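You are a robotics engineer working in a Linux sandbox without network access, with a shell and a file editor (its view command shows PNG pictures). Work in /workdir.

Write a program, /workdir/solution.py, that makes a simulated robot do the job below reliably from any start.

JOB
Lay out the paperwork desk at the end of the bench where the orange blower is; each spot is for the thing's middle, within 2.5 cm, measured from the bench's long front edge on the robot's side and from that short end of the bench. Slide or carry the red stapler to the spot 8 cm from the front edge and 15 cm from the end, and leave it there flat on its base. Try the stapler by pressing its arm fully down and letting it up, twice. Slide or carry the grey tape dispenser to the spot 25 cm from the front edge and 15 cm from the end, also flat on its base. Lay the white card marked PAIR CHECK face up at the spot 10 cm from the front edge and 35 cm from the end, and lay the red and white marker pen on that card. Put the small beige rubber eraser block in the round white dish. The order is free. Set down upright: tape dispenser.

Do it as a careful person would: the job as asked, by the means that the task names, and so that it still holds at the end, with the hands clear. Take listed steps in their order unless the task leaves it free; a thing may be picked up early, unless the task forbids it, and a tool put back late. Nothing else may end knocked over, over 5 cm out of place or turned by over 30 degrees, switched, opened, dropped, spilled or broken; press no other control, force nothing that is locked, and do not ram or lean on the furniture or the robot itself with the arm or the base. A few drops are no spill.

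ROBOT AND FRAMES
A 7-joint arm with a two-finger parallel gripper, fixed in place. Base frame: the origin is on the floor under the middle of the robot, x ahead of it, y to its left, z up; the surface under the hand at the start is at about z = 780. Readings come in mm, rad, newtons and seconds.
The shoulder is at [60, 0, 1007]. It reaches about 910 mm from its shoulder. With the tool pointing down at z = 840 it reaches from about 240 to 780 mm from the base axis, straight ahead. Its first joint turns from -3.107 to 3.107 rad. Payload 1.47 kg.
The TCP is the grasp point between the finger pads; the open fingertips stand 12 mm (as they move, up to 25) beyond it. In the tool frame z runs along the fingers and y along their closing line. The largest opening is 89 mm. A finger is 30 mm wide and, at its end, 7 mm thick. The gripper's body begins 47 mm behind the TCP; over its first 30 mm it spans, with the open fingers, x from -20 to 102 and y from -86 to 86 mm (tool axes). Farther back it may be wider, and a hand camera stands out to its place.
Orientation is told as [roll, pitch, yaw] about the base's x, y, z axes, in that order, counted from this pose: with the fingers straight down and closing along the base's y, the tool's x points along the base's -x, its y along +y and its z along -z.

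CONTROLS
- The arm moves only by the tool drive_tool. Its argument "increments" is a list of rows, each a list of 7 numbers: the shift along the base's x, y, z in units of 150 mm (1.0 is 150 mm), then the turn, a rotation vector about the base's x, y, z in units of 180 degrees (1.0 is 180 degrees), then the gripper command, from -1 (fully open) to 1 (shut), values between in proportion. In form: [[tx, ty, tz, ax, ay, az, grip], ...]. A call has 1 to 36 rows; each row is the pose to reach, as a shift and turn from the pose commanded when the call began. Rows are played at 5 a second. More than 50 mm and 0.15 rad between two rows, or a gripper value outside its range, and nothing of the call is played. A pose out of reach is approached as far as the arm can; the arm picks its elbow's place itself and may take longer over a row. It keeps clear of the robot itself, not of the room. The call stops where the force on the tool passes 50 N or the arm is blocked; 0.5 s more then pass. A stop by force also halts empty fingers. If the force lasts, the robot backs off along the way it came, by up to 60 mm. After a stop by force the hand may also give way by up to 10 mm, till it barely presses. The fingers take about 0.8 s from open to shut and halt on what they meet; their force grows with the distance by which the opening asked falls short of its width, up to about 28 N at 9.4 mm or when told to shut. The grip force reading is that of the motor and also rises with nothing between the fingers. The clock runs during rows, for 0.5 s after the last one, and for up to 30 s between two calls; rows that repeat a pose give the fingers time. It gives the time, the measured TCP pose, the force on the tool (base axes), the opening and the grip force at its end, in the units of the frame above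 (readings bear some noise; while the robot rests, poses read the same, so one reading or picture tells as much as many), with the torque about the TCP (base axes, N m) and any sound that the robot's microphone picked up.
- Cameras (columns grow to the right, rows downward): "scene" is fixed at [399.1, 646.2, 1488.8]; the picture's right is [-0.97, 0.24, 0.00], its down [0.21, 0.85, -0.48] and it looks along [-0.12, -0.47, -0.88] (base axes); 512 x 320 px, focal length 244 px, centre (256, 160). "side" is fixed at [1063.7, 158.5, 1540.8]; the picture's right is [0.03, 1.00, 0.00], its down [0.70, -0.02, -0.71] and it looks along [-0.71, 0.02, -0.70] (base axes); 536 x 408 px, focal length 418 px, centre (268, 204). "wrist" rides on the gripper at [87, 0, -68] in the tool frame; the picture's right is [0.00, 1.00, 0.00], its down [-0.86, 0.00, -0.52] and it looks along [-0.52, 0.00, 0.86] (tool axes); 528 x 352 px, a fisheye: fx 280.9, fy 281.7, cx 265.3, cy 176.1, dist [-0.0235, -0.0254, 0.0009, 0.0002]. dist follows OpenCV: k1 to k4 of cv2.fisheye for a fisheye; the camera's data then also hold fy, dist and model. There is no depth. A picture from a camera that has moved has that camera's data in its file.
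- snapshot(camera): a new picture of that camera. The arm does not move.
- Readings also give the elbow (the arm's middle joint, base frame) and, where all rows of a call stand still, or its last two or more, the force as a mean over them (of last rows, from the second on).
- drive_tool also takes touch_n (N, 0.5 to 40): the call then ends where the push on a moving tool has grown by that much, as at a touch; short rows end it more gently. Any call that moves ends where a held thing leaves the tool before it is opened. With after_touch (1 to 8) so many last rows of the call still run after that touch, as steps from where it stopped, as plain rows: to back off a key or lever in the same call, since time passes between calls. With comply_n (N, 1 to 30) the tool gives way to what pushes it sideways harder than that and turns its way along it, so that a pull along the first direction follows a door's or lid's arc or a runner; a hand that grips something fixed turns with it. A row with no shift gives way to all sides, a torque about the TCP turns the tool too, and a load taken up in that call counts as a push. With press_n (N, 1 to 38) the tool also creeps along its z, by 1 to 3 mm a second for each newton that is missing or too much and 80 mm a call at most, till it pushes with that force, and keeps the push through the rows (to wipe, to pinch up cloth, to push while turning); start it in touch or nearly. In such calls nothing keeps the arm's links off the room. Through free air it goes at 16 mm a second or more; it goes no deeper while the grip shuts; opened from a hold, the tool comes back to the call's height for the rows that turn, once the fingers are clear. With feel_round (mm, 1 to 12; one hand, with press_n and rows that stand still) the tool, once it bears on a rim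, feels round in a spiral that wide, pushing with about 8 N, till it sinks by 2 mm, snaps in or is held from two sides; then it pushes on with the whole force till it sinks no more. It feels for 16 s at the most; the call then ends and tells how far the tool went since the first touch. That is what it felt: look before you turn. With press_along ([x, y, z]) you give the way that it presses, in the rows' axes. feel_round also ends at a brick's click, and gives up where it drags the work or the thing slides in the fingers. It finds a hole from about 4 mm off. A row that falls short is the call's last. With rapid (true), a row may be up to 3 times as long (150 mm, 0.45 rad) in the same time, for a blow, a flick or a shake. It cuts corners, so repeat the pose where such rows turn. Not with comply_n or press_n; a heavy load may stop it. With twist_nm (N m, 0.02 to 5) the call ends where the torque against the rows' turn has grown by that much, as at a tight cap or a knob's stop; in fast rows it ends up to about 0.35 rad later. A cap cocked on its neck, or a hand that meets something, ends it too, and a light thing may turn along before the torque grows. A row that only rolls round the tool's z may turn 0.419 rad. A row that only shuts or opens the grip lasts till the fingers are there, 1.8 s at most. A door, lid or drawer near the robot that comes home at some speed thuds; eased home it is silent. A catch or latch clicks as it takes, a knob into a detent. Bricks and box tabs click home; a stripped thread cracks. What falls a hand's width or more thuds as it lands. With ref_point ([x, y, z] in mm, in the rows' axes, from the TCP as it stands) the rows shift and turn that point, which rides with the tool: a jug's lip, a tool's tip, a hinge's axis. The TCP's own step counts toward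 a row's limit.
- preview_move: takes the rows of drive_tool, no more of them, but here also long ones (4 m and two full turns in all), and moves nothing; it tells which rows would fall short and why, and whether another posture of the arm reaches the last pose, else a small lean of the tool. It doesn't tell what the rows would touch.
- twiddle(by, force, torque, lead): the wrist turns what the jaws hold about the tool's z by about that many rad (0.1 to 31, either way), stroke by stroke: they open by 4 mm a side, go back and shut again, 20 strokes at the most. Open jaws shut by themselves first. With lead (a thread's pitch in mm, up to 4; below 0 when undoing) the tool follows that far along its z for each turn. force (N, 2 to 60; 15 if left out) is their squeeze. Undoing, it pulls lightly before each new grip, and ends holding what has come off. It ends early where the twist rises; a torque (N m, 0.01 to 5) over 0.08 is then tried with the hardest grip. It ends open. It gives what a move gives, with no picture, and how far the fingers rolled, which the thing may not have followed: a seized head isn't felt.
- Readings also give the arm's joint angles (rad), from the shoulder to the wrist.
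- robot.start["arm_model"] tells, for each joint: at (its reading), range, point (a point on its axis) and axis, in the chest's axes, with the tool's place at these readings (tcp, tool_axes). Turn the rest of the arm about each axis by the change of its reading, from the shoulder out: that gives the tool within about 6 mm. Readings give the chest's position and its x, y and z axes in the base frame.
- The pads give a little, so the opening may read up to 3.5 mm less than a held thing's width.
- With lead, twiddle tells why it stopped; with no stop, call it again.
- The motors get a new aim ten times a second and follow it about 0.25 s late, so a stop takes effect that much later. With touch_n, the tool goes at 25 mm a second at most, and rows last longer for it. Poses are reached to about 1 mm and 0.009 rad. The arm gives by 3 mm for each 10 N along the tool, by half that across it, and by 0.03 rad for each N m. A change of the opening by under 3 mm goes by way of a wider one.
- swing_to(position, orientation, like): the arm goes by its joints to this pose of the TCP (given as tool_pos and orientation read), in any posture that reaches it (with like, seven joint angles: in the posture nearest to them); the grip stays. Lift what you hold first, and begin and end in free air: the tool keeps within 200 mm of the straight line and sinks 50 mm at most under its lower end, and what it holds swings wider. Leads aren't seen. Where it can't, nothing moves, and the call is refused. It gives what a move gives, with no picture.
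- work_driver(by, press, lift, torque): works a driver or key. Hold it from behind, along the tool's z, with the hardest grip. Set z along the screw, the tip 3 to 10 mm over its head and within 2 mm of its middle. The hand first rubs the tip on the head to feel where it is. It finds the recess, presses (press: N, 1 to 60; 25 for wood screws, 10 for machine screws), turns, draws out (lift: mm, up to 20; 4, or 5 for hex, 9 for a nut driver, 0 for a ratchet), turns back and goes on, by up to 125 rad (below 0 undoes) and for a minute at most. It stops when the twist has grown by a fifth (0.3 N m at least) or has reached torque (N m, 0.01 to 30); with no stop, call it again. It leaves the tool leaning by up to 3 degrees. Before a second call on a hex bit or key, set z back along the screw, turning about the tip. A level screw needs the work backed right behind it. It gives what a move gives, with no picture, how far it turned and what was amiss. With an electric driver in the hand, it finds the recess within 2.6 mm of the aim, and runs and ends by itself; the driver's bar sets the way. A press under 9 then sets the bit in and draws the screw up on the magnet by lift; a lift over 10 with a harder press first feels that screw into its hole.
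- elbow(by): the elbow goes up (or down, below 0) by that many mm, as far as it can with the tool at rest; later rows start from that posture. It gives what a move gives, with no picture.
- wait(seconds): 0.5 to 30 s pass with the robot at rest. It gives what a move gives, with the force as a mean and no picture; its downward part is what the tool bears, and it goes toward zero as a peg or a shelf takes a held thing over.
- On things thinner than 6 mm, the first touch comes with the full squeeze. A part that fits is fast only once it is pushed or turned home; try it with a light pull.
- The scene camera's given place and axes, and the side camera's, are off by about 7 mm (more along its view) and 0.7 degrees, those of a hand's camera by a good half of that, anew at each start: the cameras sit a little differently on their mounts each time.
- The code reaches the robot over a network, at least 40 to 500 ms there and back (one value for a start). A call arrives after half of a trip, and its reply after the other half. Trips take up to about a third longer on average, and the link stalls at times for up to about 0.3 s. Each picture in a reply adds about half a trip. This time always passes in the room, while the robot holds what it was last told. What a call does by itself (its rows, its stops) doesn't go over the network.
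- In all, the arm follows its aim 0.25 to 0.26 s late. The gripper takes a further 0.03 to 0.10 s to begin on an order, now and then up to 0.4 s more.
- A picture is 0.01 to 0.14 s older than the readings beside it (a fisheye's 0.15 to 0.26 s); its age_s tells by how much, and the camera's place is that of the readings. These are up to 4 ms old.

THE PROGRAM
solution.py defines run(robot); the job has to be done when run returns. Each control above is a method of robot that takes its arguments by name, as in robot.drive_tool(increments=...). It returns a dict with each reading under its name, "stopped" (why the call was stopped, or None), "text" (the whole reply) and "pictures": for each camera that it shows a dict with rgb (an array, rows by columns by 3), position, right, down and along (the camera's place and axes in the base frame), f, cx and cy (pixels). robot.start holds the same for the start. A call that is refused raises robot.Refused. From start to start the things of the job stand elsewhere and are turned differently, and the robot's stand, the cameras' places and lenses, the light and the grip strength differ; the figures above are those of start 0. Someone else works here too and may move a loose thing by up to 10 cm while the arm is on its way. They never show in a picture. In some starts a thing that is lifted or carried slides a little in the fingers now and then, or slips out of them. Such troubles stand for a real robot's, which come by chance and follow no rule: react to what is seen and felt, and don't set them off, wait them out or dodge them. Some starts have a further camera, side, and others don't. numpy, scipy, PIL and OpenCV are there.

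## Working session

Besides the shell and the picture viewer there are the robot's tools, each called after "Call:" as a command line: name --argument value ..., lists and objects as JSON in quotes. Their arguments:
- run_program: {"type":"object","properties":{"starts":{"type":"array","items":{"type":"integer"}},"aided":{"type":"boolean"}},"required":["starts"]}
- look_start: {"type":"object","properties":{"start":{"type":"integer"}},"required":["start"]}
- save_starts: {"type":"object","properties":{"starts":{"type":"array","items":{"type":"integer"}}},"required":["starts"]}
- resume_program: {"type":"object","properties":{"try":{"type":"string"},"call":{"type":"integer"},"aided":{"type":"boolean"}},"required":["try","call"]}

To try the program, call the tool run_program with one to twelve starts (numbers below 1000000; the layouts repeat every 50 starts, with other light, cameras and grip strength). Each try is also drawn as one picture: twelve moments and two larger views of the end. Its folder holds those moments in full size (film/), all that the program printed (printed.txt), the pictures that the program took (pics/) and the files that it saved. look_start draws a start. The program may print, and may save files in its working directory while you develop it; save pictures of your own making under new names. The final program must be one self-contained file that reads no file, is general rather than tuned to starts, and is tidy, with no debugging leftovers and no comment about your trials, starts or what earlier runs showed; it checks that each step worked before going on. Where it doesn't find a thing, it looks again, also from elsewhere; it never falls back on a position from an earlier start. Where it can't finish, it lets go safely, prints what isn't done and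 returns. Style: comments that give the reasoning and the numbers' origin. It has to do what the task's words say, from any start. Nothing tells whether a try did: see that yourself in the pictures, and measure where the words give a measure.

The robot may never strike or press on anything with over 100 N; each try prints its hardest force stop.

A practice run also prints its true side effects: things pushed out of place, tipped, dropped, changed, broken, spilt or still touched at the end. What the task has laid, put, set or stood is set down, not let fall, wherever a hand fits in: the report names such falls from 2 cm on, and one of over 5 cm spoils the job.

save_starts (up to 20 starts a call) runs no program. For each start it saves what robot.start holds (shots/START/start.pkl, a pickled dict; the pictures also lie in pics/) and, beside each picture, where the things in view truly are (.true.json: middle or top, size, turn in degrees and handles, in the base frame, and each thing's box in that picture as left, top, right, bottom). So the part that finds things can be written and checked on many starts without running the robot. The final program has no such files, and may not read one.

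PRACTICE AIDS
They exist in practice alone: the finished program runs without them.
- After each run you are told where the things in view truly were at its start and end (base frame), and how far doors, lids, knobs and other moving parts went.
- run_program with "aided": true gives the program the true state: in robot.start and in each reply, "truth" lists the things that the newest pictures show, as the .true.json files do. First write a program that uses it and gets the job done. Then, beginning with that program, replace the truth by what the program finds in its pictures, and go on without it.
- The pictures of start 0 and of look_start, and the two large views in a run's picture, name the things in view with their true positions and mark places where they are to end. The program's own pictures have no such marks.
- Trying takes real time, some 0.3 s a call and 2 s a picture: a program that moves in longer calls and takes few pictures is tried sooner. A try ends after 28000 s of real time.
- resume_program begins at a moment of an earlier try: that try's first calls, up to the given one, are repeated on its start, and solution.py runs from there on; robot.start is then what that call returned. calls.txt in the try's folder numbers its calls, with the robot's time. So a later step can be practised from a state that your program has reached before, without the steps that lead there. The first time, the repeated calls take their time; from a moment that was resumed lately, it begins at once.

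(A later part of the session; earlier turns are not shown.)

```bash
cd /workdir/dev; sed -n 328,728p ../solution.py
```

```text
# --------------------------------------------------------------------- bench


@dataclass
class Bench:
    corner: np.ndarray                # where the front edge meets the blower's end
    along: np.ndarray                 # along the front edge, away from that end
    inward: np.ndarray                # square to the front edge, away from the robot
    z: float
    WORK_AREA = (950, 600)            # from the end and from the front edge; the arm's reach

    def spot(self, from_end, from_front):
        return self.corner + from_end * self.along + from_front * self.inward

    def margins(self, xy):
        """Distances from the end and from the front edge."""
        return (xy - self.corner) @ np.array([self.along, self.inward]).T

    def holds(self, xy, margin=0):
        """Whether places are on the part of the top that the arm can reach."""
        margins = self.margins(xy)
        return ((margins > margin) & (margins < self.WORK_AREA)).all(axis=-1)


def mosaic(grid, pictures, layer, z):
    """Mean of a layer over the pictures, as seen from straight above and true for
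    level z, and how much it was seen. Steep views count more than slanting ones."""
    total = np.zeros(grid.xy.shape[:2], np.float32)
    seen = np.zeros_like(total)
    for picture in pictures:
        pixels = grid.pixels(picture, z)
        weight = (1 + picture.slant(grid.xy, z).astype(np.float32) ** 2) ** -3
        total += weight * picture.sample(picture.layers[layer], pixels)
        seen += weight * picture.sample(picture.valid, pixels)
    return total / np.maximum(seen, 1e-6), seen > 0.02


def crossings(profiles, offsets):
    """For each profile, the offset nearest to 0 at which it falls through 0.5, or nan."""
    before, after = profiles[:, :-1] - 0.5, profiles[:, 1:] - 0.5
    falls = (before > 0) & (after <= 0)
    at = offsets[:-1] + np.diff(offsets) * before / np.where(falls, before - after, 1)
    best = np.argmin(np.where(falls, np.abs(at), np.inf), axis=1)
    return np.where(falls.any(axis=1), at[np.arange(len(at)), best], np.nan)


def rough_bench(pictures, z):
    """The front edge is the longest straight border of the bench's colour that has the
    robot outside it; the end is the border square to it that is nearest to the blower."""
    grid = Grid(4.0)
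    colour, seen = mosaic(grid, pictures, "bench", z)
    patches, count = ndimage.label((colour > 0.5) & seen)
    orange, _ = mosaic(grid, pictures, "orange", z + 50)      # top of the blower's foot
    blower = grid.xy[ndimage.binary_opening((orange > 0.5) & seen, iterations=3)]
    if not count or not len(blower):
        return None
    top = ndimage.binary_fill_holes(patches == 1 + np.argmax(np.bincount(patches.ravel())[1:]))
    border = grid.xy[top & ndimage.binary_dilation(~top & seen)]

    def outer_edge(inward):
        """How many border cells lie on the outermost line across this direction."""
        depth = border @ inward
        levels = np.percentile(depth, 0.5) + np.arange(0, 30, 2.0)
        counts = (np.abs(depth - levels[:, None]) < 4).sum(axis=1)
        return counts.max(), levels[np.argmax(counts)]

    lines = [(*outer_edge(unit(angle)), angle) for angle in np.arange(-90, 90.1, 0.5)]
    support, front, angle = max(line for line in lines if line[1] > 0)
    inward = unit(angle)
    ends = [(*outer_edge(unit(angle + side)), angle + side) for side in (-90, 90)]
    end_support, end, end_angle = min(
        ends, key=lambda e: abs(np.median(blower @ unit(e[2])) - e[1]))
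    if min(support, end_support) < 25:                        # under about 15 cm of edge
        return None
    return Bench(front * inward + end * unit(end_angle), unit(end_angle), inward, z)


def refine_bench(bench, pictures):
    """Fits both edges to the pictures taken from over the top, where its side is hidden."""
    offsets = np.arange(-14.0, 14.1, 1.0)
    found = [[], []]
    for picture, edge in product(pictures, (0, 1)):
        inward, along = (bench.along, bench.inward) if edge == 0 else (bench.inward, bench.along)
        if bench.margins(picture.origin[:2])[edge] < 20:
            continue
        line = bench.corner + np.arange(15, (400, 800)[edge], 8.0)[:, None] * along
        xy = line[:, None] - offsets[:, None] * inward
        pixels = picture.pixels(np.dstack([xy, np.full(xy.shape[:2], bench.z)]))
        at = crossings(picture.sample(picture.layers["bench"], pixels), offsets)
        steep = picture.slant(line, bench.z) < 1
        good = np.isfinite(at) & steep & (picture.sample(picture.valid, pixels).min(axis=1) > 0.9)
        found[edge].extend(line[good] - at[good, None] * inward)
    if min(map(len, found)) < 10:
        return bench

    def moved(x):
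        turn = turn_z(x[2])[:2, :2]
        return Bench(bench.corner + x[:2], turn @ bench.along, turn @ bench.inward, bench.z)

    def misfit(x):
        return np.concatenate([moved(x).margins(np.array(found[e]))[:, e] for e in (0, 1)])

    return moved(least_squares(misfit, np.zeros(3), loss="cauchy", f_scale=1.0).x)


# -------------------------------------------------------------------- things


def loft(*stations):
    """Corners of a bar along x, from stations of (x, half width, low z, high z). Points
    are added between them, since the fisheye bends long straight edges."""
    stations = np.array(stations, float)
    xs = np.union1d(stations[:, 0], np.arange(stations[0, 0], stations[-1, 0], 15.0))
    width, low, high = (np.interp(xs, stations[:, 0], stations[:, k]) for k in (1, 2, 3))
    return np.vstack([np.c_[xs, side * width, z] for side in (-1, 1) for z in (low, high)])


def ring(radius, z, step=15):
    return np.array([[*(radius * unit(a)), z] for a in range(0, 360, step)])


def rod(start, end, radius):
    """A cylinder along x, with its axis 9 mm over the bench as the pen's is."""
    return np.vstack([ring(radius, x)[::2, [2, 0, 1]] + [0, 0, 9]
                      for x in np.linspace(start, end, 4)])


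def tops(*blocks):
    """Points 4 mm apart on blocks of (from x, to x, half width, height)."""
    def spread(low, high):
        return np.linspace(low, high, int((high - low) / 4) + 2)
    return np.vstack([box(spread(a, b), spread(-half, half), [top]) for a, b, half, top in blocks])


@dataclass(eq=False)
class Kind:
    """What a thing looks like, measured on wrist pictures from all sides. Its x is its
    length, with the origin on the bench under its middle."""
    name: str
    size: tuple                       # length, width, height
    parts: list                       # (colour layer, corners of a convex piece)
    period: int                       # the turn after which it looks the same; 0 if round
    sure: float                       # a fit's least score; look-alikes stay under it
    body: np.ndarray                  # points all over its top, for keeping clear of it
    hollow: float = 0.0               # share of its width, in the middle, of any colour


TAPE_ROLL = np.vstack([ring(28.5, y)[:, [0, 2, 1]] + [28, 0, 43] for y in (-8, 8)])
STAPLER = Kind(
    "stapler", (150, 38, 57),
    [("red", loft((-67, 9, 53, 55), (-62, 14.5, 50, 56), (-45, 17, 47, 56), (0, 17.5, 39, 50.5),
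                  (44, 17, 30.5, 43), (67, 15, 27, 39), (72.5, 10, 31, 37)))],
    360, 0.6, tops((-75, 0, 19, 57), (0, 75, 19, 50)))
DISPENSER = Kind(
    "tape dispenser", (150, 58, 72),
    [("tape", TAPE_ROLL[TAPE_ROLL[:, 2] > 29]),
     ("tape", loft((-63, 8, 59, 59), (0, 8, 66, 66))),
     ("grey", loft((-73, 28, 19, 56), (-58, 27, 19, 56), (30, 27, 19, 52), (72, 28, 9, 28)))],
    360, 0.35, tops((-75, -55, 29, 54), (-55, 75, 29, 46), (-60, -15, 10, 64), (-15, 58, 10, 72)))
CARD = Kind("card", (127, 76, 2), [("paper", loft((-63.5, 38, 2, 2), (63.5, 38, 2, 2)))],
            180, 0.7, tops((-63.5, 63.5, 38, 2)))
PEN = Kind("marker pen", (135, 20, 18),
           [("red", rod(23, 67, 9)), ("white", rod(-58, 21, 8)), ("red", rod(-67, -60, 8))],
           360, 0.52, tops((-67.5, 67.5, 9, 18)))
ERASER = Kind("eraser", (56, 40, 16), [("beige", loft((-28, 20, 4, 16), (28, 20, 4, 16)))],
              180, 0.56, tops((-28, 28, 20, 16)))
DISH = Kind("dish", (90, 90, 46), [("white", np.vstack([ring(45, 45), ring(43, 30)]))],
            0, 0.64, np.vstack([ring(radius, 46, 5) for radius in range(5, 46, 5)]), hollow=0.85)
KINDS = (ERASER, DISH, STAPLER, DISPENSER, CARD, PEN)


@dataclass
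class Thing:
    kind: Kind
    xy: np.ndarray
    yaw: float
    z: float                          # of what it lies on
    score: float = 0.0                # share of its outline that the pictures bear out

    def world(self, points):
        return points @ turn_z(self.yaw).T + [*self.xy, self.z]

    def body(self):
        return self.world(self.kind.body)

    def bounds(self):
        """Corners of a box round it, with 4 mm to spare."""
        length, width, height = self.kind.size
        return self.world(box(np.linspace(-1, 1, 5) * (length / 2 + 4),
                              (-width / 2 - 4, width / 2 + 4), (0, height)))

    def ahead(self, way):
        return replace(self, xy=self.xy + way * unit(self.yaw))

    def gap(self, xy):
        """Distance of places from its outline in plan; below 0 inside."""
        if not self.kind.period:
            return distance(xy, self.xy) - self.kind.size[0] / 2
        own = (xy - self.xy) @ turn_z(self.yaw)[:2, :2]
        beyond = np.abs(own) - np.array(self.kind.size[:2]) / 2
        return np.linalg.norm(np.maximum(beyond, 0), axis=-1) + np.minimum(beyond.max(axis=-1), 0)

    def gap_to(self, other):
        return self.gap(other.body()[:, :2]).min()

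    def differs(self, other, by):
        """Whether its middle or its ends lie more than that far from where the other's do."""
        turn = wrap(self.yaw - other.yaw, self.kind.period) if self.kind.period else 0
        return max(distance(self.xy, other.xy), abs(np.radians(turn)) * self.kind.size[0] / 2) > by


def outline(thing, corners, picture):
    """Points all round a piece's outline in a picture, in the thing's own frame, with the
    outward normals in pixels."""
    hull = cv2.convexHull(picture.pixels(thing.world(corners)).astype(np.float32),
                          returnPoints=False)[:, 0]
    loop = corners[np.append(hull, hull[0])]
    pixels = picture.pixels(thing.world(loop))
    sides = np.diff(pixels, axis=0)
    run = np.append(0, np.cumsum(np.linalg.norm(sides, axis=1)))
    at = np.linspace(0, run[-1], int(np.clip(run[-1] / 3, 6, 120)), endpoint=False) + 0.01
    side = sides[np.clip(np.searchsorted(run, at) - 1, 0, len(sides) - 1)]
    normals = side[:, ::-1] * [1, -1] / (np.linalg.norm(side, axis=1, keepdims=True) + 1e-9)
    return np.stack([np.interp(at, run, loop[:, k]) for k in range(3)], axis=1), normals


def fit_outline(thing, pictures):
    """Shifts and turns a guess till its outline lies on the colours' edges. The score is
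    the share of the outline that does, less where a colour is missing inside it. Stretches
    that can't show, like the white pen's on the white card, count for little."""
    kind = thing.kind
    depths = kind.hollow + (1 - kind.hollow) * np.array([0.4, 0.75])[:, None, None]
    top = thing.world(np.array([0, 0, kind.size[2]]))
    for reach in (9, 6, 4, 3):
        offsets = np.arange(-reach, reach + 0.1, 1.0)
        nudged = [replace(thing, xy=thing.xy + d[:2], yaw=thing.yaw + d[2]) for d in np.eye(3)]
        rows, profiles, shown = [], [], []
        filled = {layer: [0.0] for layer, _ in kind.parts}
        for picture in pictures:
            # Close up, several pixels count as one, as the shapes are only true to 2 mm.
            pixel = max(1.0, 220 / distance(picture.origin, top))
            share = []
            for layer, corners in kind.parts:
                points, normals = outline(thing, corners, picture)
                pixels = picture.pixels(thing.world(points))
                lines = pixels[:, None] + pixel * offsets[:, None] * normals[:, None]
                valid = picture.sample(picture.valid, lines).min(axis=1) > 0.9
                profiles.append(picture.sample(picture.layers[layer], lines)[valid])
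                shifts = np.stack([picture.pixels(t.world(points)) - pixels for t in nudged], 1)
                rows.append((shifts * normals[:, None]).sum(axis=2)[valid] / pixel)
                inner = pixels.mean(axis=0) + depths * (pixels - pixels.mean(axis=0))
                filled[layer].extend(picture.sample(picture.layers[layer], inner)[:, valid].ravel())
                share.extend(valid)
            shown.append(np.mean(share))
        rows, profiles = np.vstack(rows), np.vstack(profiles)
        gaps = crossings(profiles, offsets)
        found = np.isfinite(gaps)
        if found.sum() < 10 or max(shown) < 0.4:
            return replace(thing, score=0.0)
        rows, step = rows[found], np.zeros(3)
        for _ in range(5):            # reweighted, so that a neighbour's edge doesn't pull
            weighted = rows / (1 + ((gaps[found] - rows @ step) / (reach / 4)) ** 2)[:, None]
            step = np.linalg.solve(weighted.T @ rows + 0.05 * np.eye(3), weighted.T @ gaps[found])
        thing = replace(thing, xy=thing.xy + step[:2], yaw=thing.yaw + step[2] * bool(kind.period))
    hits = np.sum(np.abs(gaps[found] - rows @ step) < 2.0)
    blended = np.sum(profiles.min(axis=1) > 0.5) if kind is PEN else 0
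    fill = min(0.6, *map(np.mean, filled.values())) / 0.6
    return replace(thing, score=fill * hits / (len(gaps) - 0.75 * blended))


def guesses(kind, pictures, z, grid, count=4):
    """The places and turns at which a thing's plan view matches the colours best."""
    span = int(max(kind.size) / 2 / grid.step) + 6

    def stencil(plan):
        hull = cv2.convexHull(np.rint(plan + span).astype(np.int32))
        return cv2.fillConvexPoly(np.zeros((2 * span + 1,) * 2, np.float32), hull, 1.0)

    views = []
    for layer, corners in kind.parts:
        colour, seen = mosaic(grid, pictures, layer, z + np.percentile(corners[:, 2], 70))
        views.append((colour - 0.5) * seen)
    best = np.full(grid.xy.shape[:2], -9.0, np.float32)
    best_yaw = np.zeros_like(best)
    for yaw in range(0, kind.period or 1, 6 if kind is PEN else 10):
        match, area = 0.0, 0.0
        for view, (_, corners) in zip(views, kind.parts):
            plan = (corners @ turn_z(yaw).T)[:, :2] / grid.step
            inside = stencil(plan)
            around = cv2.dilate(inside, np.ones((7, 7))) - inside
            if kind.hollow:
                inside -= stencil(plan * kind.hollow)
            kernel = inside - around * inside.sum() / around.sum()
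            weight = np.sqrt(inside.sum())
            match = match + cv2.filter2D(view, -1, kernel / weight, borderType=cv2.BORDER_CONSTANT)
            area += weight
        better = match / area > best
        best[better], best_yaw[better] = (match / area)[better], yaw
    peaks = np.argwhere((best == ndimage.maximum_filter(best, size=11)) & (best > 0.25))
    peaks = sorted(map(tuple, peaks), key=lambda cell: -best[cell])[:count]
    flips = (0, 180) if kind.period == 360 else (0,)
    return [Thing(kind, grid.xy[cell], float(best_yaw[cell]) + flip, z)
            for cell in peaks for flip in flips]


def find(kind, pictures, bench, grid, known=None):
    """The best fit of a thing on the bench, or None if none is convincing. Views more than
    50 degrees off the vertical don't count. Where it was last seen, a little less will do."""
    best, best_merit = None, kind.sure
    for guess in [known] * bool(known) + guesses(kind, pictures, bench.z, grid):
        steep = [picture for picture in pictures if picture.slant(guess.xy, bench.z) < 0.9]
        steep = steep or [picture for picture in pictures if picture.slant(guess.xy, bench.z) < 1.2]
        if steep and bench.holds(guess.xy):
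            fit = fit_outline(guess, steep)
            merit = fit.score + 0.12 * bool(known and not fit.differs(known, 8))
            if merit >= best_merit:
                best, best_merit = fit, merit
    return best


# ----------------------------------------------------------------- obstacles


class Clutter:
    """Height map of all that stands on the bench and is no part of the job. Space starts
    out full, and each ray that ends on bare bench empties what it passes through."""
    LEVELS = np.arange(6.0, 200.0, 8.0)
    # No such ray passes low over the middle of a thing, so its height is capped by its
    # looks. These are the things' heights with 4 mm added; the shoes stand for the rest.
    BLOWER, SHOES, SHOE_BOX, SCALE = 190.0, 112.0, 92.0, 23.0

    def __init__(self, bench, pictures):
        self.bench = bench
        corners = np.array([bench.spot(*uv) for uv in product(*zip((0, 0), bench.WORK_AREA))])
        self.grid = Grid(4.0, corners.min(axis=0), corners.max(axis=0))
        self.ground = bench.holds(self.grid.xy, margin=12)
        self.full = np.repeat(self.ground[None], len(self.LEVELS), axis=0)
        for picture in pictures:
            self.carve(picture)
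        # Worn patches and scraps of tape are never "bare", but still near the bench's colour.
        colour, seen = mosaic(self.grid, pictures, "bench", bench.z)
        self.covered = (colour < 0.3) & seen
        self.caps = self._caps(pictures)

    def away_from(self, mask):
        if not mask.any():
            return np.full(mask.shape, np.inf)
        return ndimage.distance_transform_edt(~mask) * self.grid.step

    def _caps(self, pictures):
        def coloured(layer, level):
            colour, seen = mosaic(self.grid, pictures, layer, self.bench.z + level)
            return (colour > 0.5) & seen & self.ground

        blower = ndimage.binary_opening(coloured("orange", 50), iterations=3)
        caps = np.where(self.away_from(blower) < 60, self.BLOWER, self.SHOES)
        # Only the scale and the box are grey over more than 110 mm both ways, and only over
        # the scale can the space have been emptied to under 80 mm.
        grey = ndimage.binary_fill_holes(coloured("grey", self.SCALE))
        cores, count = ndimage.label(self.away_from(~grey) > 55)
        heights = self.full.cumprod(axis=0).sum(axis=0) * 8
        for core in range(1, count + 1):
            away = self.away_from(cores == core)
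            low = np.median(heights[away < 55]) < 80
            caps[away < 82] = self.SCALE if low else self.SHOE_BOX
        return caps

    def carve(self, picture):
        for level, full in zip(self.LEVELS, self.full):
            xy = self.grid.xy[full]
            pixels = picture.pixels(np.c_[xy, np.full(len(xy), self.bench.z + level)])
            bare = ndimage.map_coordinates(picture.layers["bare"], pixels.T[::-1], order=0)
            full[full] = bare < 0.5

    def exempt(self, thing):
        """Where a thing of the job lies, nothing else stands."""
        self.ground &= thing.gap(self.grid.xy) > 8

    def points(self):
        """The tops of what is left. It counts only if it rises from a covered part of the
        bench and overhangs that by 20 mm at most; the rest is space that no picture happened
        to show against bare bench. A shoe's heel, on a stem too thin to show, stands out
        from its sole by up to 120 mm."""
        feet = self.full[0] & self.ground
        solid = ndimage.binary_propagation(
            ndimage.binary_opening(feet & self.covered, iterations=2), mask=feet)
        soles = ndimage.binary_opening(solid & (self.caps == self.SHOES), iterations=5)
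        near = self.ground & ((self.away_from(solid) < 20) | (self.away_from(soles) < 120))
        heights = np.zeros(solid.shape)
        for level, full in zip(self.LEVELS, self.full):
            left = full & near & (level < self.caps)
            solid = left & ndimage.binary_dilation(solid, iterations=5, mask=left)
            heights[solid] = level + 8
        heights = np.minimum(heights, self.caps)
        return np.c_[self.grid.xy[heights > 0], self.bench.z + heights[heights > 0]]


# ----------------------------------------------------------------------- arm
```

```bash
cd /workdir; grep -c DEBUG solution.py; awk 'length>100' solution.py | wc -l; md5sum solution.py; cp solution.py dev/solution_val1.py
```

```text
0
0
17f3e94a8c3fc24bae363bbf4fe1cd0a  solution.py
```

Call:
run_program --starts '[30,31,32,33,34,35,36,37,38,39]'

```text
start 30: the program ran to its end; ended at 492 s after 209 calls; force stops 0; side effects: none; picture: runs/041_start30/film.png
truly, at the start (base frame, mm): stapler middle [578.0, 128.0, 796.0], turned -45.0 degrees; bench end top [290.0, 304.0, 780.0], turned -45.0 degrees; stapler arm middle [579.0, 127.0, 821.0], turned to -0.0 degrees (shut 0.0, open 9.0); tape dispenser middle [590.0, 19.0, 816.0], turned -45.0 degrees; check card middle [488.0, 120.0, 781.0], turned -45.0 degrees; marker pen middle [376.0, 273.0, 789.0], turned -50.0 degrees; crepe eraser middle [333.0, 432.0, 788.0], turned -179.0 degrees; dip dish top [249.0, 484.0, 788.0], turned 43.0 degrees; dipping dish middle [249.0, 484.0, 803.0], turned 43.0 degrees; blower switch middle [445.0, 530.0, 836.0], turned to -12.0 degrees (shut -12.0, open 12.0); heat dial middle [391.0, 582.0, 840.0], turned to -45.0 degrees (shut -45.0, open 45.0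)
truly, at the end (base frame, mm): stapler middle [164.0, 304.0, 796.0], turned -45.0 degrees; bench end top [290.0, 304.0, 780.0], turned -45.0 degrees; stapler arm middle [165.0, 303.0, 821.0], turned to -0.0 degrees (shut 0.0, open 9.0); tape dispenser middle [282.0, 427.0, 816.0], turned -15.0 degrees; check card middle [320.0, 179.0, 781.0], turned -45.0 degrees; marker pen middle [320.0, 177.0, 791.0], turned -45.0 degrees; crepe eraser middle [249.0, 521.0, 796.0], turned 180.0 degrees; dip dish top [250.0, 520.0, 788.0], turned 43.0 degrees; dipping dish middle [250.0, 520.0, 803.0], turned 43.0 degrees; heat dial middle [391.0, 582.0, 840.0], turned to -45.0 degrees (shut -45.0, open 45.0); blower switch middle [445.0, 530.0, 836.0], turned to -12.0 degrees (shut -12.0, open 12.0); blower head middle [479.0, 621.0, 945.0], turned to -0.0 degrees (shut -30.0, open 25.0); hot-air blower middle [456.0, 598.0, 872.0], turned -45.0 degrees; parcel scale middle [541.0, 379.0, 789.0], turned -45.0 degrees; parcel scale tare button middle [519.0, 279.0, 799.0], slid to -0.0 (shut 0.0, open 2.0)
truly, parts that move: stapler arm turns from 0 (shut) to 9 (open) degrees: -0 at the start, -0 to 9 on the way, -0 at the end; blower switch turns from -12 (shut) to 12 (open) degrees: -12 at the start, -12 to -12 on the way, -12 at the end; heat dial turns from -45 (shut) to 45 (open) degrees: -45 at the start, -45 to -45 on the way, -45 at the end; blower head turns from -30 (shut) to 25 (open) degrees: -0 at the start, -0 to -0 on the way, -0 at the end; parcel scale tare button slides from 0 (shut) to 2 (open) mm: -0 at the start, -0 to -0 on the way, -0 at the end; silver left shoe ankle chain turns from -70 (shut) to 70 (open) degrees: 0 at the start, 0 to 0 on the way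, 0 at the end; silver right shoe ankle chain turns from -70 (shut) to 70 (open) degrees: 0 at the start, 0 to 0 on the way, 0 at the end
about to put the eraser in the dish
about to stand the tape dispenser on its spot
about to stand the stapler on its spot
about to stand the stapler on its spot
about to press the stapler twice
about to lay the card on its spot
about to lay the card on its spot
about to lay the card on its spot
about to lay the pen on the card
the desk is laid out

start 31: the program ran to its end; ended at 477 s after 220 calls; force stops 0; side effects: none; picture: runs/041_start31/film.png
truly, at the start (base frame, mm): stapler middle [614.0, 161.0, 796.0], turned -45.0 degrees; bench end top [325.0, 340.0, 780.0], turned -45.0 degrees; stapler arm middle [615.0, 160.0, 821.0], turned to -0.0 degrees (shut 0.0, open 9.0); tape dispenser middle [635.0, 46.0, 816.0], turned -45.0 degrees; check card middle [523.0, 156.0, 781.0], turned -45.0 degrees; marker pen middle [445.0, 304.0, 789.0], turned -45.0 degrees; crepe eraser middle [364.0, 262.0, 788.0], turned 38.0 degrees; dip dish top [312.0, 453.0, 788.0], turned 41.0 degrees; parcel scale tare button middle [554.0, 314.0, 799.0], slid to -0.0 (shut 0.0, open 2.0); ankle strap middle [678.0, 238.0, 843.0]; silver left shoe ankle chain middle [698.0, 248.0, 827.0], turned to 0.0 degrees (shut -70.0, open 70.0); left party shoe middle [705.0, 302.0, 834.0], turned -41.0 degrees; silver right shoe ankle chain middle [721.0, 224.0, 827.0], turned to 0.0 degrees (shut -70.0, open 70.0); parcel scale middle [576.0, 414.0, 789.0], turned -45.0 degrees; ankle strap middle [740.0, 170.0, 841.0]; right party shoe middle [775.0, 231.0, 834.0], turned -48.0 degrees
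truly, at the end (base frame, mm): stapler middle [199.0, 341.0, 796.0], turned -46.0 degrees; bench end top [325.0, 340.0, 780.0], turned -45.0 degrees; stapler arm middle [200.0, 340.0, 821.0], turned to -0.0 degrees (shut 0.0, open 9.0); tape dispenser middle [333.0, 474.0, 816.0], turned -45.0 degrees; check card middle [353.0, 215.0, 781.0], turned -47.0 degrees; marker pen middle [353.0, 214.0, 791.0], turned -47.0 degrees; crepe eraser middle [277.0, 422.0, 796.0], turned 47.0 degrees; dip dish top [278.0, 422.0, 788.0], turned 42.0 degrees; dipping dish middle [278.0, 422.0, 803.0], turned 42.0 degrees; heat dial middle [426.0, 617.0, 840.0], turned to -45.0 degrees (shut -45.0, open 45.0); blower switch middle [480.0, 566.0, 836.0], turned to -12.0 degrees (shut -12.0, open 12.0); parcel scale tare button middle [554.0, 314.0, 799.0], slid to -0.0 (shut 0.0, open 2.0); parcel scale middle [576.0, 414.0, 789.0], turned -45.0 degrees; blower head middle [514.0, 656.0, 945.0], turned to -0.0 degrees (shut -30.0, open 25.0); hot-air blower middle [491.0, 633.0, 872.0], turned -45.0 degrees; short end of the ankle strap middle [629.0, 235.0, 866.0]
truly, parts that move: stapler arm turns from 0 (shut) to 9 (open) degrees: -0 at the start, -0 to 9 on the way, -0 at the end; parcel scale tare button slides from 0 (shut) to 2 (open) mm: -0 at the start, -0 to -0 on the way, -0 at the end; silver left shoe ankle chain turns from -70 (shut) to 70 (open) degrees: 0 at the start, 0 to 0 on the way, 0 at the end; silver right shoe ankle chain turns from -70 (shut) to 70 (open) degrees: 0 at the start, 0 to 0 on the way, 0 at the end; heat dial turns from -45 (shut) to 45 (open) degrees: -45 at the start, -45 to -45 on the way, -45 at the end; blower switch turns from -12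 (shut) to 12 (open) degrees: -12 at the start, -12 to -12 on the way, -12 at the end; blower head turns from -30 (shut) to 25 (open) degrees: -0 at the start, -0 to -0 on the way, -0 at the end; top drawer slides from 0 (shut) to 315 (open) mm: 0 at the start, 0 to 0 on the way, 0 at the end
about to put the eraser in the dish
about to stand the tape dispenser on its spot
about to stand the stapler on its spot
about to stand the stapler on its spot
about to press the stapler twice
about to draw the dish back to its place
about to lay the card on its spot
about to lay the card on its spot
about to lay the card on its spot
about to lay the pen on the card
the desk is laid out

start 32: the program ran to its end; ended at 461 s after 215 calls; force stops 0; side effects: none; picture: runs/041_start32/film.png
truly, at the start (base frame, mm): stapler middle [520.0, 24.0, 796.0], turned -45.0 degrees; bench end top [290.0, 375.0, 780.0], turned -45.0 degrees; stapler arm middle [521.0, 23.0, 821.0], turned to -0.0 degrees (shut 0.0, open 9.0); tape dispenser middle [640.0, -6.0, 816.0], turned -45.0 degrees; check card middle [488.0, 191.0, 781.0], turned -45.0 degrees; marker pen middle [459.0, 306.0, 789.0], turned 133.0 degrees; crepe eraser middle [343.0, 511.0, 788.0], turned 8.0 degrees; dip dish top [254.0, 621.0, 788.0], turned 113.0 degrees
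truly, at the end (base frame, mm): stapler middle [164.0, 376.0, 796.0], turned -45.0 degrees; bench end top [290.0, 375.0, 780.0], turned -45.0 degrees; stapler arm middle [164.0, 375.0, 821.0], turned to -0.0 degrees (shut 0.0, open 9.0); tape dispenser middle [282.0, 497.0, 816.0], turned -35.0 degrees; check card middle [319.0, 247.0, 781.0], turned -46.0 degrees; marker pen middle [320.0, 249.0, 791.0], turned 135.0 degrees; crepe eraser middle [256.0, 621.0, 796.0], turned 45.0 degrees; dip dish top [254.0, 621.0, 788.0], turned 113.0 degrees; dipping dish middle [254.0, 621.0, 803.0], turned 113.0 degrees; heat dial middle [391.0, 653.0, 840.0], turned to -45.0 degrees (shut -45.0, open 45.0); blower switch middle [445.0, 601.0, 836.0], turned to -12.0 degrees (shut -12.0, open 12.0); blower head middle [479.0, 691.0, 945.0], turned to -0.0 degrees (shut -30.0, open 25.0); hot-air blower middle [456.0, 668.0, 872.0], turned -45.0 degrees; parcel scale middle [541.0, 449.0, 789.0], turned -45.0 degrees; parcel scale tare button middle [519.0, 350.0, 799.0], slid to -0.0 (shut 0.0, open 2.0)
truly, parts that move: stapler arm turns from 0 (shut) to 9 (open) degrees: -0 at the start, -0 to 9 on the way, -0 at the end; heat dial turns from -45 (shut) to 45 (open) degrees: -45 at the start, -45 to -45 on the way, -45 at the end; blower switch turns from -12 (shut) to 12 (open) degrees: -12 at the start, -12 to -12 on the way, -12 at the end; blower head turns from -30 (shut) to 25 (open) degrees: -0 at the start, -0 to -0 on the way, -0 at the end; parcel scale tare button slides from 0 (shut) to 2 (open) mm: -0 at the start, -0 to -0 on the way, -0 at the end; silver left shoe ankle chain turns from -70 (shut) to 70 (open) degrees: 0 at the start, 0 to 0 on the way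, 0 at the end; silver right shoe ankle chain turns from -70 (shut) to 70 (open) degrees: 0 at the start, 0 to 0 on the way, 0 at the end
about to put the eraser in the dish
about to stand the tape dispenser on its spot
the tape dispenser has slipped
about to stand the tape dispenser on its spot
about to stand the stapler on its spot
the stapler has slipped
about to stand the stapler on its spot
about to press the stapler twice
about to lay the card on its spot
about to lay the card on its spot
about to lay the card on its spot
about to lay the pen on the card
the desk is laid out

start 33: the program ran to its end; ended at 423 s after 181 calls; force stops 0; side effects: none; picture: runs/041_start33/film.png
truly, at the start (base frame, mm): stapler middle [568.0, -64.0, 796.0], turned -45.0 degrees; bench end top [325.0, 340.0, 780.0], turned -45.0 degrees; stapler arm middle [569.0, -65.0, 821.0], turned to -0.0 degrees (shut 0.0, open 9.0); tape dispenser middle [630.0, 12.0, 816.0], turned -45.0 degrees; check card middle [519.0, 178.0, 781.0], turned -45.0 degrees; marker pen middle [428.0, 313.0, 789.0], turned -36.0 degrees; crepe eraser middle [255.0, 456.0, 788.0], turned 109.0 degrees; dip dish top [324.0, 540.0, 788.0], turned -176.0 degrees; short end of the ankle strap middle [629.0, 235.0, 866.0]; parcel scale tare button middle [554.0, 314.0, 799.0], slid to -0.0 (shut 0.0, open 2.0); short end of the ankle strap middle [693.0, 173.0, 866.0]; ankle strap middle [678.0, 238.0, 843.0]
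truly, at the end (base frame, mm): stapler middle [197.0, 342.0, 796.0], turned -45.0 degrees; bench end top [325.0, 340.0, 780.0], turned -45.0 degrees; stapler arm middle [198.0, 341.0, 821.0], turned to -0.0 degrees (shut 0.0, open 9.0); tape dispenser middle [314.0, 463.0, 816.0], turned -35.0 degrees; check card middle [354.0, 215.0, 781.0], turned -46.0 degrees; marker pen middle [355.0, 214.0, 791.0], turned -46.0 degrees; crepe eraser middle [331.0, 560.0, 796.0], turned 90.0 degrees; dip dish top [330.0, 560.0, 788.0], turned -176.0 degrees; dipping dish middle [330.0, 560.0, 803.0], turned -176.0 degrees; heat dial middle [426.0, 617.0, 840.0], turned to -45.0 degrees (shut -45.0, open 45.0); blower switch middle [480.0, 566.0, 836.0], turned to -12.0 degrees (shut -12.0, open 12.0); blower head middle [514.0, 656.0, 945.0], turned to -0.0 degrees (shut -30.0, open 25.0); hot-air blower middle [491.0, 633.0, 872.0], turned -45.0 degrees; parcel scale middle [576.0, 414.0, 789.0], turned -45.0 degrees; parcel scale tare button middle [554.0, 314.0, 799.0], slid to -0.0 (shut 0.0, open 2.0); hot-air blower cord middle [686.0, 633.0, 790.0]
truly, parts that move: stapler arm turns from 0 (shut) to 9 (open) degrees: -0 at the start, -0 to 9 on the way, -0 at the end; parcel scale tare button slides from 0 (shut) to 2 (open) mm: -0 at the start, -0 to -0 on the way, -0 at the end; heat dial turns from -45 (shut) to 45 (open) degrees: -45 at the start, -45 to -45 on the way, -45 at the end; blower switch turns from -12 (shut) to 12 (open) degrees: -12 at the start, -12 to -12 on the way, -12 at the end; blower head turns from -30 (shut) to 25 (open) degrees: -0 at the start, -0 to -0 on the way, -0 at the end; silver left shoe ankle chain turns from -70 (shut) to 70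 (open) degrees: 0 at the start, 0 to 0 on the way, 0 at the end; silver right shoe ankle chain turns from -70 (shut) to 70 (open) degrees: 0 at the start, 0 to 0 on the way, 0 at the end
about to put the eraser in the dish
about to stand the tape dispenser on its spot
about to stand the stapler on its spot
about to press the stapler twice
about to lay the card on its spot
about to lay the card on its spot
about to lay the pen on the card
the desk is laid out

start 34: the program ran to its end; ended at 523 s after 231 calls; force stops 0; side effects: none; picture: runs/041_start34/film.png
truly, at the start (base frame, mm): stapler middle [549.0, -58.0, 796.0], turned -45.0 degrees; bench end top [325.0, 340.0, 780.0], turned -45.0 degrees; stapler arm middle [550.0, -59.0, 821.0], turned to -0.0 degrees (shut 0.0, open 9.0); tape dispenser middle [633.0, 4.0, 816.0], turned -45.0 degrees; check card middle [523.0, 156.0, 781.0], turned -45.0 degrees; marker pen middle [452.0, 283.0, 789.0], turned 158.0 degrees; crepe eraser middle [404.0, 439.0, 788.0], turned 50.0 degrees; dip dish top [285.0, 480.0, 788.0], turned -98.0 degrees; dipping dish middle [285.0, 480.0, 803.0], turned -98.0 degrees; heat dial middle [426.0, 617.0, 840.0], turned to -45.0 degrees (shut -45.0, open 45.0); blower switch middle [480.0, 566.0, 836.0], turned to -12.0 degrees (shut -12.0, open 12.0); blower head middle [514.0, 656.0, 945.0], turned to -0.0 degrees (shut -30.0, open 25.0)
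truly, at the end (base frame, mm): stapler middle [198.0, 342.0, 796.0], turned -45.0 degrees; bench end top [325.0, 340.0, 780.0], turned -45.0 degrees; stapler arm middle [199.0, 341.0, 821.0], turned to -0.0 degrees (shut 0.0, open 9.0); tape dispenser middle [319.0, 454.0, 816.0], turned -105.0 degrees; check card middle [353.0, 214.0, 781.0], turned -42.0 degrees; marker pen middle [353.0, 214.0, 791.0], turned 138.0 degrees; crepe eraser middle [250.0, 496.0, 796.0], turned 44.0 degrees; dip dish top [250.0, 498.0, 788.0], turned -99.0 degrees; dipping dish middle [250.0, 498.0, 803.0], turned -99.0 degrees; heat dial middle [426.0, 617.0, 840.0], turned to -45.0 degrees (shut -45.0, open 45.0); blower switch middle [480.0, 566.0, 836.0], turned to -12.0 degrees (shut -12.0, open 12.0); blower head middle [514.0, 656.0, 945.0], turned to -0.0 degrees (shut -30.0, open 25.0); hot-air blower middle [491.0, 633.0, 872.0], turned -45.0 degrees; parcel scale middle [576.0, 414.0, 789.0], turned -45.0 degrees; parcel scale tare button middle [554.0, 314.0, 799.0], slid to -0.0 (shut 0.0, open 2.0)
truly, parts that move: stapler arm turns from 0 (shut) to 9 (open) degrees: -0 at the start, -0 to 9 on the way, -0 at the end; heat dial turns from -45 (shut) to 45 (open) degrees: -45 at the start, -45 to -45 on the way, -45 at the end; blower switch turns from -12 (shut) to 12 (open) degrees: -12 at the start, -12 to -12 on the way, -12 at the end; blower head turns from -30 (shut) to 25 (open) degrees: -0 at the start, -0 to -0 on the way, -0 at the end; parcel scale tare button slides from 0 (shut) to 2 (open) mm: -0 at the start, -0 to -0 on the way, -0 at the end; silver left shoe ankle chain turns from -70 (shut) to 70 (open) degrees: 0 at the start, 0 to 0 on the way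, 0 at the end; silver right shoe ankle chain turns from -70 (shut) to 70 (open) degrees: 0 at the start, 0 to 0 on the way, 0 at the end
about to put the eraser in the dish
about to stand the tape dispenser on its spot
the tape dispenser has slipped
about to stand the tape dispenser on its spot
the tape dispenser has slipped
about to stand the tape dispenser on its spot
about to stand the stapler on its spot
about to press the stapler twice
about to draw the dish back to its place
about to lay the card on its spot
about to lay the card on its spot
about to lay the card on its spot
about to lay the pen on the card
the desk is laid out

start 35: the program ran to its end; ended at 391 s after 184 calls; force stops 0; side effects: none; picture: runs/041_start35/film.png
truly, at the start (base frame, mm): stapler middle [455.0, 47.0, 796.0], turned -45.0 degrees; bench end top [361.0, 304.0, 780.0], turned -45.0 degrees; stapler arm middle [456.0, 46.0, 821.0], turned to -0.0 degrees (shut 0.0, open 9.0); tape dispenser middle [718.0, -68.0, 816.0], turned -45.0 degrees; check card middle [621.0, 113.0, 781.0], turned -45.0 degrees; marker pen middle [507.0, 255.0, 789.0], turned 126.0 degrees; crepe eraser middle [430.0, 405.0, 788.0], turned -50.0 degrees; dip dish top [360.0, 475.0, 788.0], turned -54.0 degrees; dipping dish middle [360.0, 475.0, 803.0], turned -54.0 degrees; blower switch middle [516.0, 530.0, 836.0], turned to -12.0 degrees (shut -12.0, open 12.0); heat dial middle [462.0, 582.0, 840.0], turned to -45.0 degrees (shut -45.0, open 45.0); blower head middle [550.0, 621.0, 945.0], turned to -0.0 degrees (shut -30.0, open 25.0); parcel scale tare button middle [590.0, 279.0, 799.0], slid to -0.0 (shut 0.0, open 2.0); parcel scale middle [611.0, 379.0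, 789.0], turned -45.0 degrees; hot-air blower middle [527.0, 598.0, 872.0], turned -45.0 degrees; short end of the ankle strap middle [664.0, 199.0, 866.0]
truly, at the end (base frame, mm): stapler middle [232.0, 307.0, 796.0], turned -45.0 degrees; bench end top [361.0, 304.0, 780.0], turned -45.0 degrees; stapler arm middle [233.0, 306.0, 821.0], turned to -0.0 degrees (shut 0.0, open 9.0); tape dispenser middle [345.0, 415.0, 816.0], turned -45.0 degrees; check card middle [390.0, 180.0, 781.0], turned -51.0 degrees; marker pen middle [391.0, 180.0, 791.0], turned 129.0 degrees; crepe eraser middle [367.0, 510.0, 796.0], turned -45.0 degrees; dip dish top [369.0, 508.0, 788.0], turned -54.0 degrees; dipping dish middle [369.0, 508.0, 803.0], turned -54.0 degrees; heat dial middle [462.0, 582.0, 840.0], turned to -45.0 degrees (shut -45.0, open 45.0); blower switch middle [516.0, 530.0, 836.0], turned to -12.0 degrees (shut -12.0, open 12.0); blower head middle [550.0, 621.0, 945.0], turned to -0.0 degrees (shut -30.0, open 25.0); hot-air blower middle [527.0, 598.0, 872.0], turned -45.0 degrees; parcel scale middle [611.0, 379.0, 789.0], turned -45.0 degrees; parcel scale tare button middle [590.0, 279.0, 799.0], slid to -0.0 (shut 0.0, open 2.0); short end of the ankle strap middle [664.0, 199.0, 866.0]
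truly, parts that move: stapler arm turns from 0 (shut) to 9 (open) degrees: -0 at the start, -0 to 9 on the way, -0 at the end; blower switch turns from -12 (shut) to 12 (open) degrees: -12 at the start, -12 to -12 on the way, -12 at the end; heat dial turns from -45 (shut) to 45 (open) degrees: -45 at the start, -45 to -45 on the way, -45 at the end; blower head turns from -30 (shut) to 25 (open) degrees: -0 at the start, -0 to -0 on the way, -0 at the end; parcel scale tare button slides from 0 (shut) to 2 (open) mm: -0 at the start, -0 to -0 on the way, -0 at the end; silver right shoe ankle chain turns from -70 (shut) to 70 (open) degrees: 0 at the start, 0 to 0 on the way, 0 at the end; silver left shoe ankle chain turns from -70 (shut) to 70 (open) degrees: 0 at the start, 0 to 0 on the way, 0 at the end
about to put the eraser in the dish
about to stand the tape dispenser on its spot
about to stand the stapler on its spot
about to press the stapler twice
about to lay the card on its spot
about to lay the card on its spot
about to lay the card on its spot
about to lay the pen on the card
the desk is laid out

start 36: the program ran to its end; ended at 421 s after 166 calls; force stops 0; side effects: none; picture: runs/041_start36/film.png
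truly, at the start (base frame, mm): stapler middle [366.0, 61.0, 796.0], turned -45.0 degrees; bench end top [290.0, 304.0, 780.0], turned -45.0 degrees; stapler arm middle [367.0, 60.0, 821.0], turned to -0.0 degrees (shut 0.0, open 9.0); tape dispenser middle [641.0, -35.0, 816.0], turned -45.0 degrees; check card middle [496.0, 138.0, 781.0], turned -45.0 degrees; marker pen middle [410.0, 269.0, 789.0], turned -45.0 degrees; crepe eraser middle [290.0, 342.0, 788.0], turned -53.0 degrees; dip dish top [314.0, 512.0, 788.0], turned 55.0 degrees; short end of the ankle strap middle [657.0, 138.0, 866.0]; short end of the ankle strap middle [594.0, 199.0, 866.0]
truly, at the end (base frame, mm): stapler middle [163.0, 305.0, 796.0], turned -45.0 degrees; bench end top [290.0, 304.0, 780.0], turned -45.0 degrees; stapler arm middle [164.0, 304.0, 821.0], turned to -0.0 degrees (shut 0.0, open 9.0); tape dispenser middle [281.0, 421.0, 816.0], turned -45.0 degrees; check card middle [318.0, 180.0, 781.0], turned -36.0 degrees; marker pen middle [319.0, 177.0, 791.0], turned -37.0 degrees; crepe eraser middle [309.0, 512.0, 796.0], turned 0.0 degrees; dip dish top [313.0, 513.0, 788.0], turned 54.0 degrees; dipping dish middle [313.0, 513.0, 803.0], turned 54.0 degrees; heat dial middle [391.0, 582.0, 840.0], turned to -45.0 degrees (shut -45.0, open 45.0); blower switch middle [445.0, 530.0, 836.0], turned to -12.0 degrees (shut -12.0, open 12.0); blower head middle [479.0, 621.0, 945.0], turned to -0.0 degrees (shut -30.0, open 25.0); hot-air blower middle [456.0, 598.0, 872.0], turned -45.0 degrees; parcel scale middle [541.0, 379.0, 789.0], turned -45.0 degrees; parcel scale tare button middle [519.0, 279.0, 799.0], slid to -0.0 (shut 0.0, open 2.0); hot-air blower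 cord middle [650.0, 597.0, 790.0]
truly, parts that move: stapler arm turns from 0 (shut) to 9 (open) degrees: -0 at the start, -0 to 9 on the way, -0 at the end; heat dial turns from -45 (shut) to 45 (open) degrees: -45 at the start, -45 to -45 on the way, -45 at the end; blower switch turns from -12 (shut) to 12 (open) degrees: -12 at the start, -12 to -12 on the way, -12 at the end; blower head turns from -30 (shut) to 25 (open) degrees: -0 at the start, -0 to -0 on the way, -0 at the end; parcel scale tare button slides from 0 (shut) to 2 (open) mm: -0 at the start, -0 to -0 on the way, -0 at the end; silver left shoe ankle chain turns from -70 (shut) to 70 (open) degrees: 0 at the start, 0 to 0 on the way, 0 at the end; silver right shoe ankle chain turns from -70 (shut) to 70 (open) degrees: 0 at the start, 0 to 0 on the way, 0 at the end
about to put the eraser in the dish
about to stand the tape dispenser on its spot
about to stand the stapler on its spot
about to press the stapler twice
about to lay the card on its spot
about to lay the card on its spot
about to lay the pen on the card
the desk is laid out

start 37: the program ran to its end; ended at 377 s after 170 calls; force stops 0; side effects: none; picture: runs/041_start37/film.png
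truly, at the start (base frame, mm): stapler middle [635.0, -51.0, 796.0], turned -45.0 degrees; bench end top [361.0, 304.0, 780.0], turned -45.0 degrees; stapler arm middle [636.0, -52.0, 821.0], turned to -0.0 degrees (shut 0.0, open 9.0); tape dispenser middle [733.0, -10.0, 816.0], turned -45.0 degrees; check card middle [559.0, 120.0, 781.0], turned -45.0 degrees; marker pen middle [481.0, 269.0, 789.0], turned -45.0 degrees; crepe eraser middle [433.0, 417.0, 788.0], turned 6.0 degrees; dip dish top [295.0, 497.0, 788.0], turned 161.0 degrees; short end of the ankle strap middle [664.0, 199.0, 866.0]; short end of the ankle strap middle [728.0, 138.0, 866.0]; parcel scale tare button middle [590.0, 279.0, 799.0], slid to -0.0 (shut 0.0, open 2.0)
truly, at the end (base frame, mm): stapler middle [234.0, 305.0, 796.0], turned -45.0 degrees; bench end top [361.0, 304.0, 780.0], turned -45.0 degrees; stapler arm middle [235.0, 304.0, 821.0], turned to -0.0 degrees (shut 0.0, open 9.0); tape dispenser middle [354.0, 419.0, 816.0], turned 5.0 degrees; check card middle [391.0, 178.0, 781.0], turned -47.0 degrees; marker pen middle [390.0, 178.0, 791.0], turned -47.0 degrees; crepe eraser middle [295.0, 498.0, 796.0], turned 0.0 degrees; dip dish top [295.0, 497.0, 788.0], turned 161.0 degrees; dipping dish middle [295.0, 497.0, 803.0], turned 161.0 degrees; heat dial middle [462.0, 582.0, 840.0], turned to -45.0 degrees (shut -45.0, open 45.0); blower switch middle [516.0, 530.0, 836.0], turned to -12.0 degrees (shut -12.0, open 12.0); blower head middle [550.0, 621.0, 945.0], turned to -0.0 degrees (shut -30.0, open 25.0); hot-air blower middle [527.0, 598.0, 872.0], turned -45.0 degrees; parcel scale middle [611.0, 379.0, 789.0], turned -45.0 degrees; parcel scale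 tare button middle [590.0, 279.0, 799.0], slid to -0.0 (shut 0.0, open 2.0)
truly, parts that move: stapler arm turns from 0 (shut) to 9 (open) degrees: -0 at the start, -0 to 9 on the way, -0 at the end; parcel scale tare button slides from 0 (shut) to 2 (open) mm: -0 at the start, -0 to -0 on the way, -0 at the end; heat dial turns from -45 (shut) to 45 (open) degrees: -45 at the start, -45 to -45 on the way, -45 at the end; blower switch turns from -12 (shut) to 12 (open) degrees: -12 at the start, -12 to -12 on the way, -12 at the end; blower head turns from -30 (shut) to 25 (open) degrees: -0 at the start, -0 to -0 on the way, -0 at the end; silver right shoe ankle chain turns from -70 (shut) to 70 (open) degrees: 0 at the start, 0 to 0 on the way, 0 at the end; silver left shoe ankle chain turns from -70 (shut) to 70 (open) degrees: 0 at the start, 0 to 0 on the way, 0 at the end
about to put the eraser in the dish
about to stand the tape dispenser on its spot
about to stand the stapler on its spot
about to press the stapler twice
about to lay the card on its spot
about to lay the card on its spot
about to lay the card on its spot
about to lay the pen on the card
the desk is laid out

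start 38: the program ran to its end; ended at 470 s after 196 calls; force stops 0; side effects: none; picture: runs/041_start38/film.png
truly, at the start (base frame, mm): stapler middle [599.0, -98.0, 796.0], turned -45.0 degrees; bench end top [325.0, 340.0, 780.0], turned -45.0 degrees; stapler arm middle [600.0, -99.0, 821.0], turned to -0.0 degrees (shut 0.0, open 9.0); tape dispenser middle [624.0, 17.0, 816.0], turned -45.0 degrees; check card middle [523.0, 156.0, 781.0], turned -45.0 degrees; marker pen middle [403.0, 313.0, 789.0], turned 128.0 degrees; crepe eraser middle [411.0, 454.0, 788.0], turned 32.0 degrees; dip dish top [273.0, 470.0, 788.0], turned -111.0 degrees; dipping dish middle [273.0, 470.0, 803.0], turned -111.0 degrees
truly, at the end (base frame, mm): stapler middle [198.0, 341.0, 796.0], turned -45.0 degrees; bench end top [325.0, 340.0, 780.0], turned -45.0 degrees; stapler arm middle [199.0, 340.0, 821.0], turned to -0.0 degrees (shut 0.0, open 9.0); tape dispenser middle [331.0, 463.0, 816.0], turned -65.0 degrees; check card middle [354.0, 213.0, 781.0], turned -47.0 degrees; marker pen middle [355.0, 213.0, 791.0], turned 133.0 degrees; crepe eraser middle [233.0, 469.0, 796.0], turned 31.0 degrees; dip dish top [233.0, 469.0, 788.0], turned -110.0 degrees; dipping dish middle [233.0, 469.0, 803.0], turned -110.0 degrees; heat dial middle [426.0, 617.0, 840.0], turned to -45.0 degrees (shut -45.0, open 45.0); blower switch middle [480.0, 566.0, 836.0], turned to -12.0 degrees (shut -12.0, open 12.0); blower head middle [514.0, 656.0, 945.0], turned to -0.0 degrees (shut -30.0, open 25.0); hot-air blower middle [491.0, 633.0, 872.0], turned -45.0 degrees; parcel scale tare button middle [554.0, 314.0, 799.0], slid to -0.0 (shut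 0.0, open 2.0); parcel scale middle [576.0, 414.0, 789.0], turned -45.0 degrees
truly, parts that move: stapler arm turns from 0 (shut) to 9 (open) degrees: -0 at the start, -0 to 9 on the way, -0 at the end; heat dial turns from -45 (shut) to 45 (open) degrees: -45 at the start, -45 to -45 on the way, -45 at the end; blower switch turns from -12 (shut) to 12 (open) degrees: -12 at the start, -12 to -12 on the way, -12 at the end; blower head turns from -30 (shut) to 25 (open) degrees: -0 at the start, -0 to -0 on the way, -0 at the end; parcel scale tare button slides from 0 (shut) to 2 (open) mm: -0 at the start, -0 to -0 on the way, -0 at the end; silver left shoe ankle chain turns from -70 (shut) to 70 (open) degrees: 0 at the start, 0 to 0 on the way, 0 at the end; silver right shoe ankle chain turns from -70 (shut) to 70 (open) degrees: 0 at the start, 0 to 0 on the way, 0 at the end; second drawer slides from 0 (shut) to 315 (open) mm: 0 at the start, 0 to 0 on the way, 0 at the end
about to put the eraser in the dish
about to stand the tape dispenser on its spot
about to stand the stapler on its spot
about to press the stapler twice
about to lay the card on its spot
about to lay the card on its spot
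about to lay the card on its spot
about to lay the pen on the card
the desk is laid out

start 39: the program ran to its end; ended at 402 s after 178 calls; force stops 0; side effects: none; picture: runs/041_start39/film.png
truly, at the start (base frame, mm): stapler middle [343.0, 40.0, 796.0], turned -45.0 degrees; bench end top [290.0, 304.0, 780.0], turned -45.0 degrees; stapler arm middle [344.0, 39.0, 821.0], turned to -0.0 degrees (shut 0.0, open 9.0); tape dispenser middle [604.0, -68.0, 816.0], turned -45.0 degrees; check card middle [510.0, 70.0, 781.0], turned -45.0 degrees; marker pen middle [432.0, 240.0, 789.0], turned -82.0 degrees; crepe eraser middle [359.0, 395.0, 788.0], turned -61.0 degrees; dip dish top [262.0, 491.0, 788.0], turned -124.0 degrees; blower head middle [479.0, 621.0, 945.0], turned to -0.0 degrees (shut -30.0, open 25.0); blower switch middle [445.0, 530.0, 836.0], turned to -12.0 degrees (shut -12.0, open 12.0); heat dial middle [391.0, 582.0, 840.0], turned to -45.0 degrees (shut -45.0, open 45.0); dipping dish middle [262.0, 491.0, 803.0], turned -124.0 degrees; hot-air blower middle [456.0, 598.0, 872.0], turned -45.0 degrees; parcel scale middle [541.0, 378.0, 789.0], turned -45.0 degrees; parcel scale tare button middle [519.0, 279.0, 799.0], slid to -0.0 (shut 0.0, open 2.0); short end of the ankle strap middle [594.0, 199.0, 866.0]
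truly, at the end (base frame, mm): stapler middle [164.0, 304.0, 796.0], turned -45.0 degrees; bench end top [290.0, 304.0, 780.0], turned -45.0 degrees; stapler arm middle [165.0, 303.0, 821.0], turned to -0.0 degrees (shut 0.0, open 9.0); tape dispenser middle [282.0, 426.0, 816.0], turned -15.0 degrees; check card middle [318.0, 180.0, 781.0], turned -43.0 degrees; marker pen middle [317.0, 178.0, 791.0], turned -43.0 degrees; crepe eraser middle [255.0, 522.0, 796.0], turned -60.0 degrees; dip dish top [254.0, 520.0, 788.0], turned -124.0 degrees; dipping dish middle [254.0, 520.0, 803.0], turned -124.0 degrees; heat dial middle [391.0, 582.0, 840.0], turned to -45.0 degrees (shut -45.0, open 45.0); blower switch middle [445.0, 530.0, 836.0], turned to -12.0 degrees (shut -12.0, open 12.0); blower head middle [479.0, 621.0, 945.0], turned to -0.0 degrees (shut -30.0, open 25.0); hot-air blower middle [456.0, 598.0, 872.0], turned -45.0 degrees; parcel scale middle [541.0, 378.0, 789.0], turned -45.0 degrees; parcel scale tare button middle [519.0, 279.0, 799.0], slid to -0.0 (shut 0.0, open 2.0)
truly, parts that move: stapler arm turns from 0 (shut) to 9 (open) degrees: -0 at the start, -0 to 9 on the way, -0 at the end; blower head turns from -30 (shut) to 25 (open) degrees: -0 at the start, -0 to -0 on the way, -0 at the end; blower switch turns from -12 (shut) to 12 (open) degrees: -12 at the start, -12 to -12 on the way, -12 at the end; heat dial turns from -45 (shut) to 45 (open) degrees: -45 at the start, -45 to -45 on the way, -45 at the end; parcel scale tare button slides from 0 (shut) to 2 (open) mm: -0 at the start, -0 to -0 on the way, -0 at the end; silver left shoe ankle chain turns from -70 (shut) to 70 (open) degrees: 0 at the start, 0 to 0 on the way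, 0 at the end; silver right shoe ankle chain turns from -70 (shut) to 70 (open) degrees: 0 at the start, 0 to 0 on the way, 0 at the end
about to put the eraser in the dish
about to stand the tape dispenser on its spot
about to stand the stapler on its spot
about to press the stapler twice
about to lay the card on its spot
about to lay the card on its spot
about to lay the pen on the card
the desk is laid out
```

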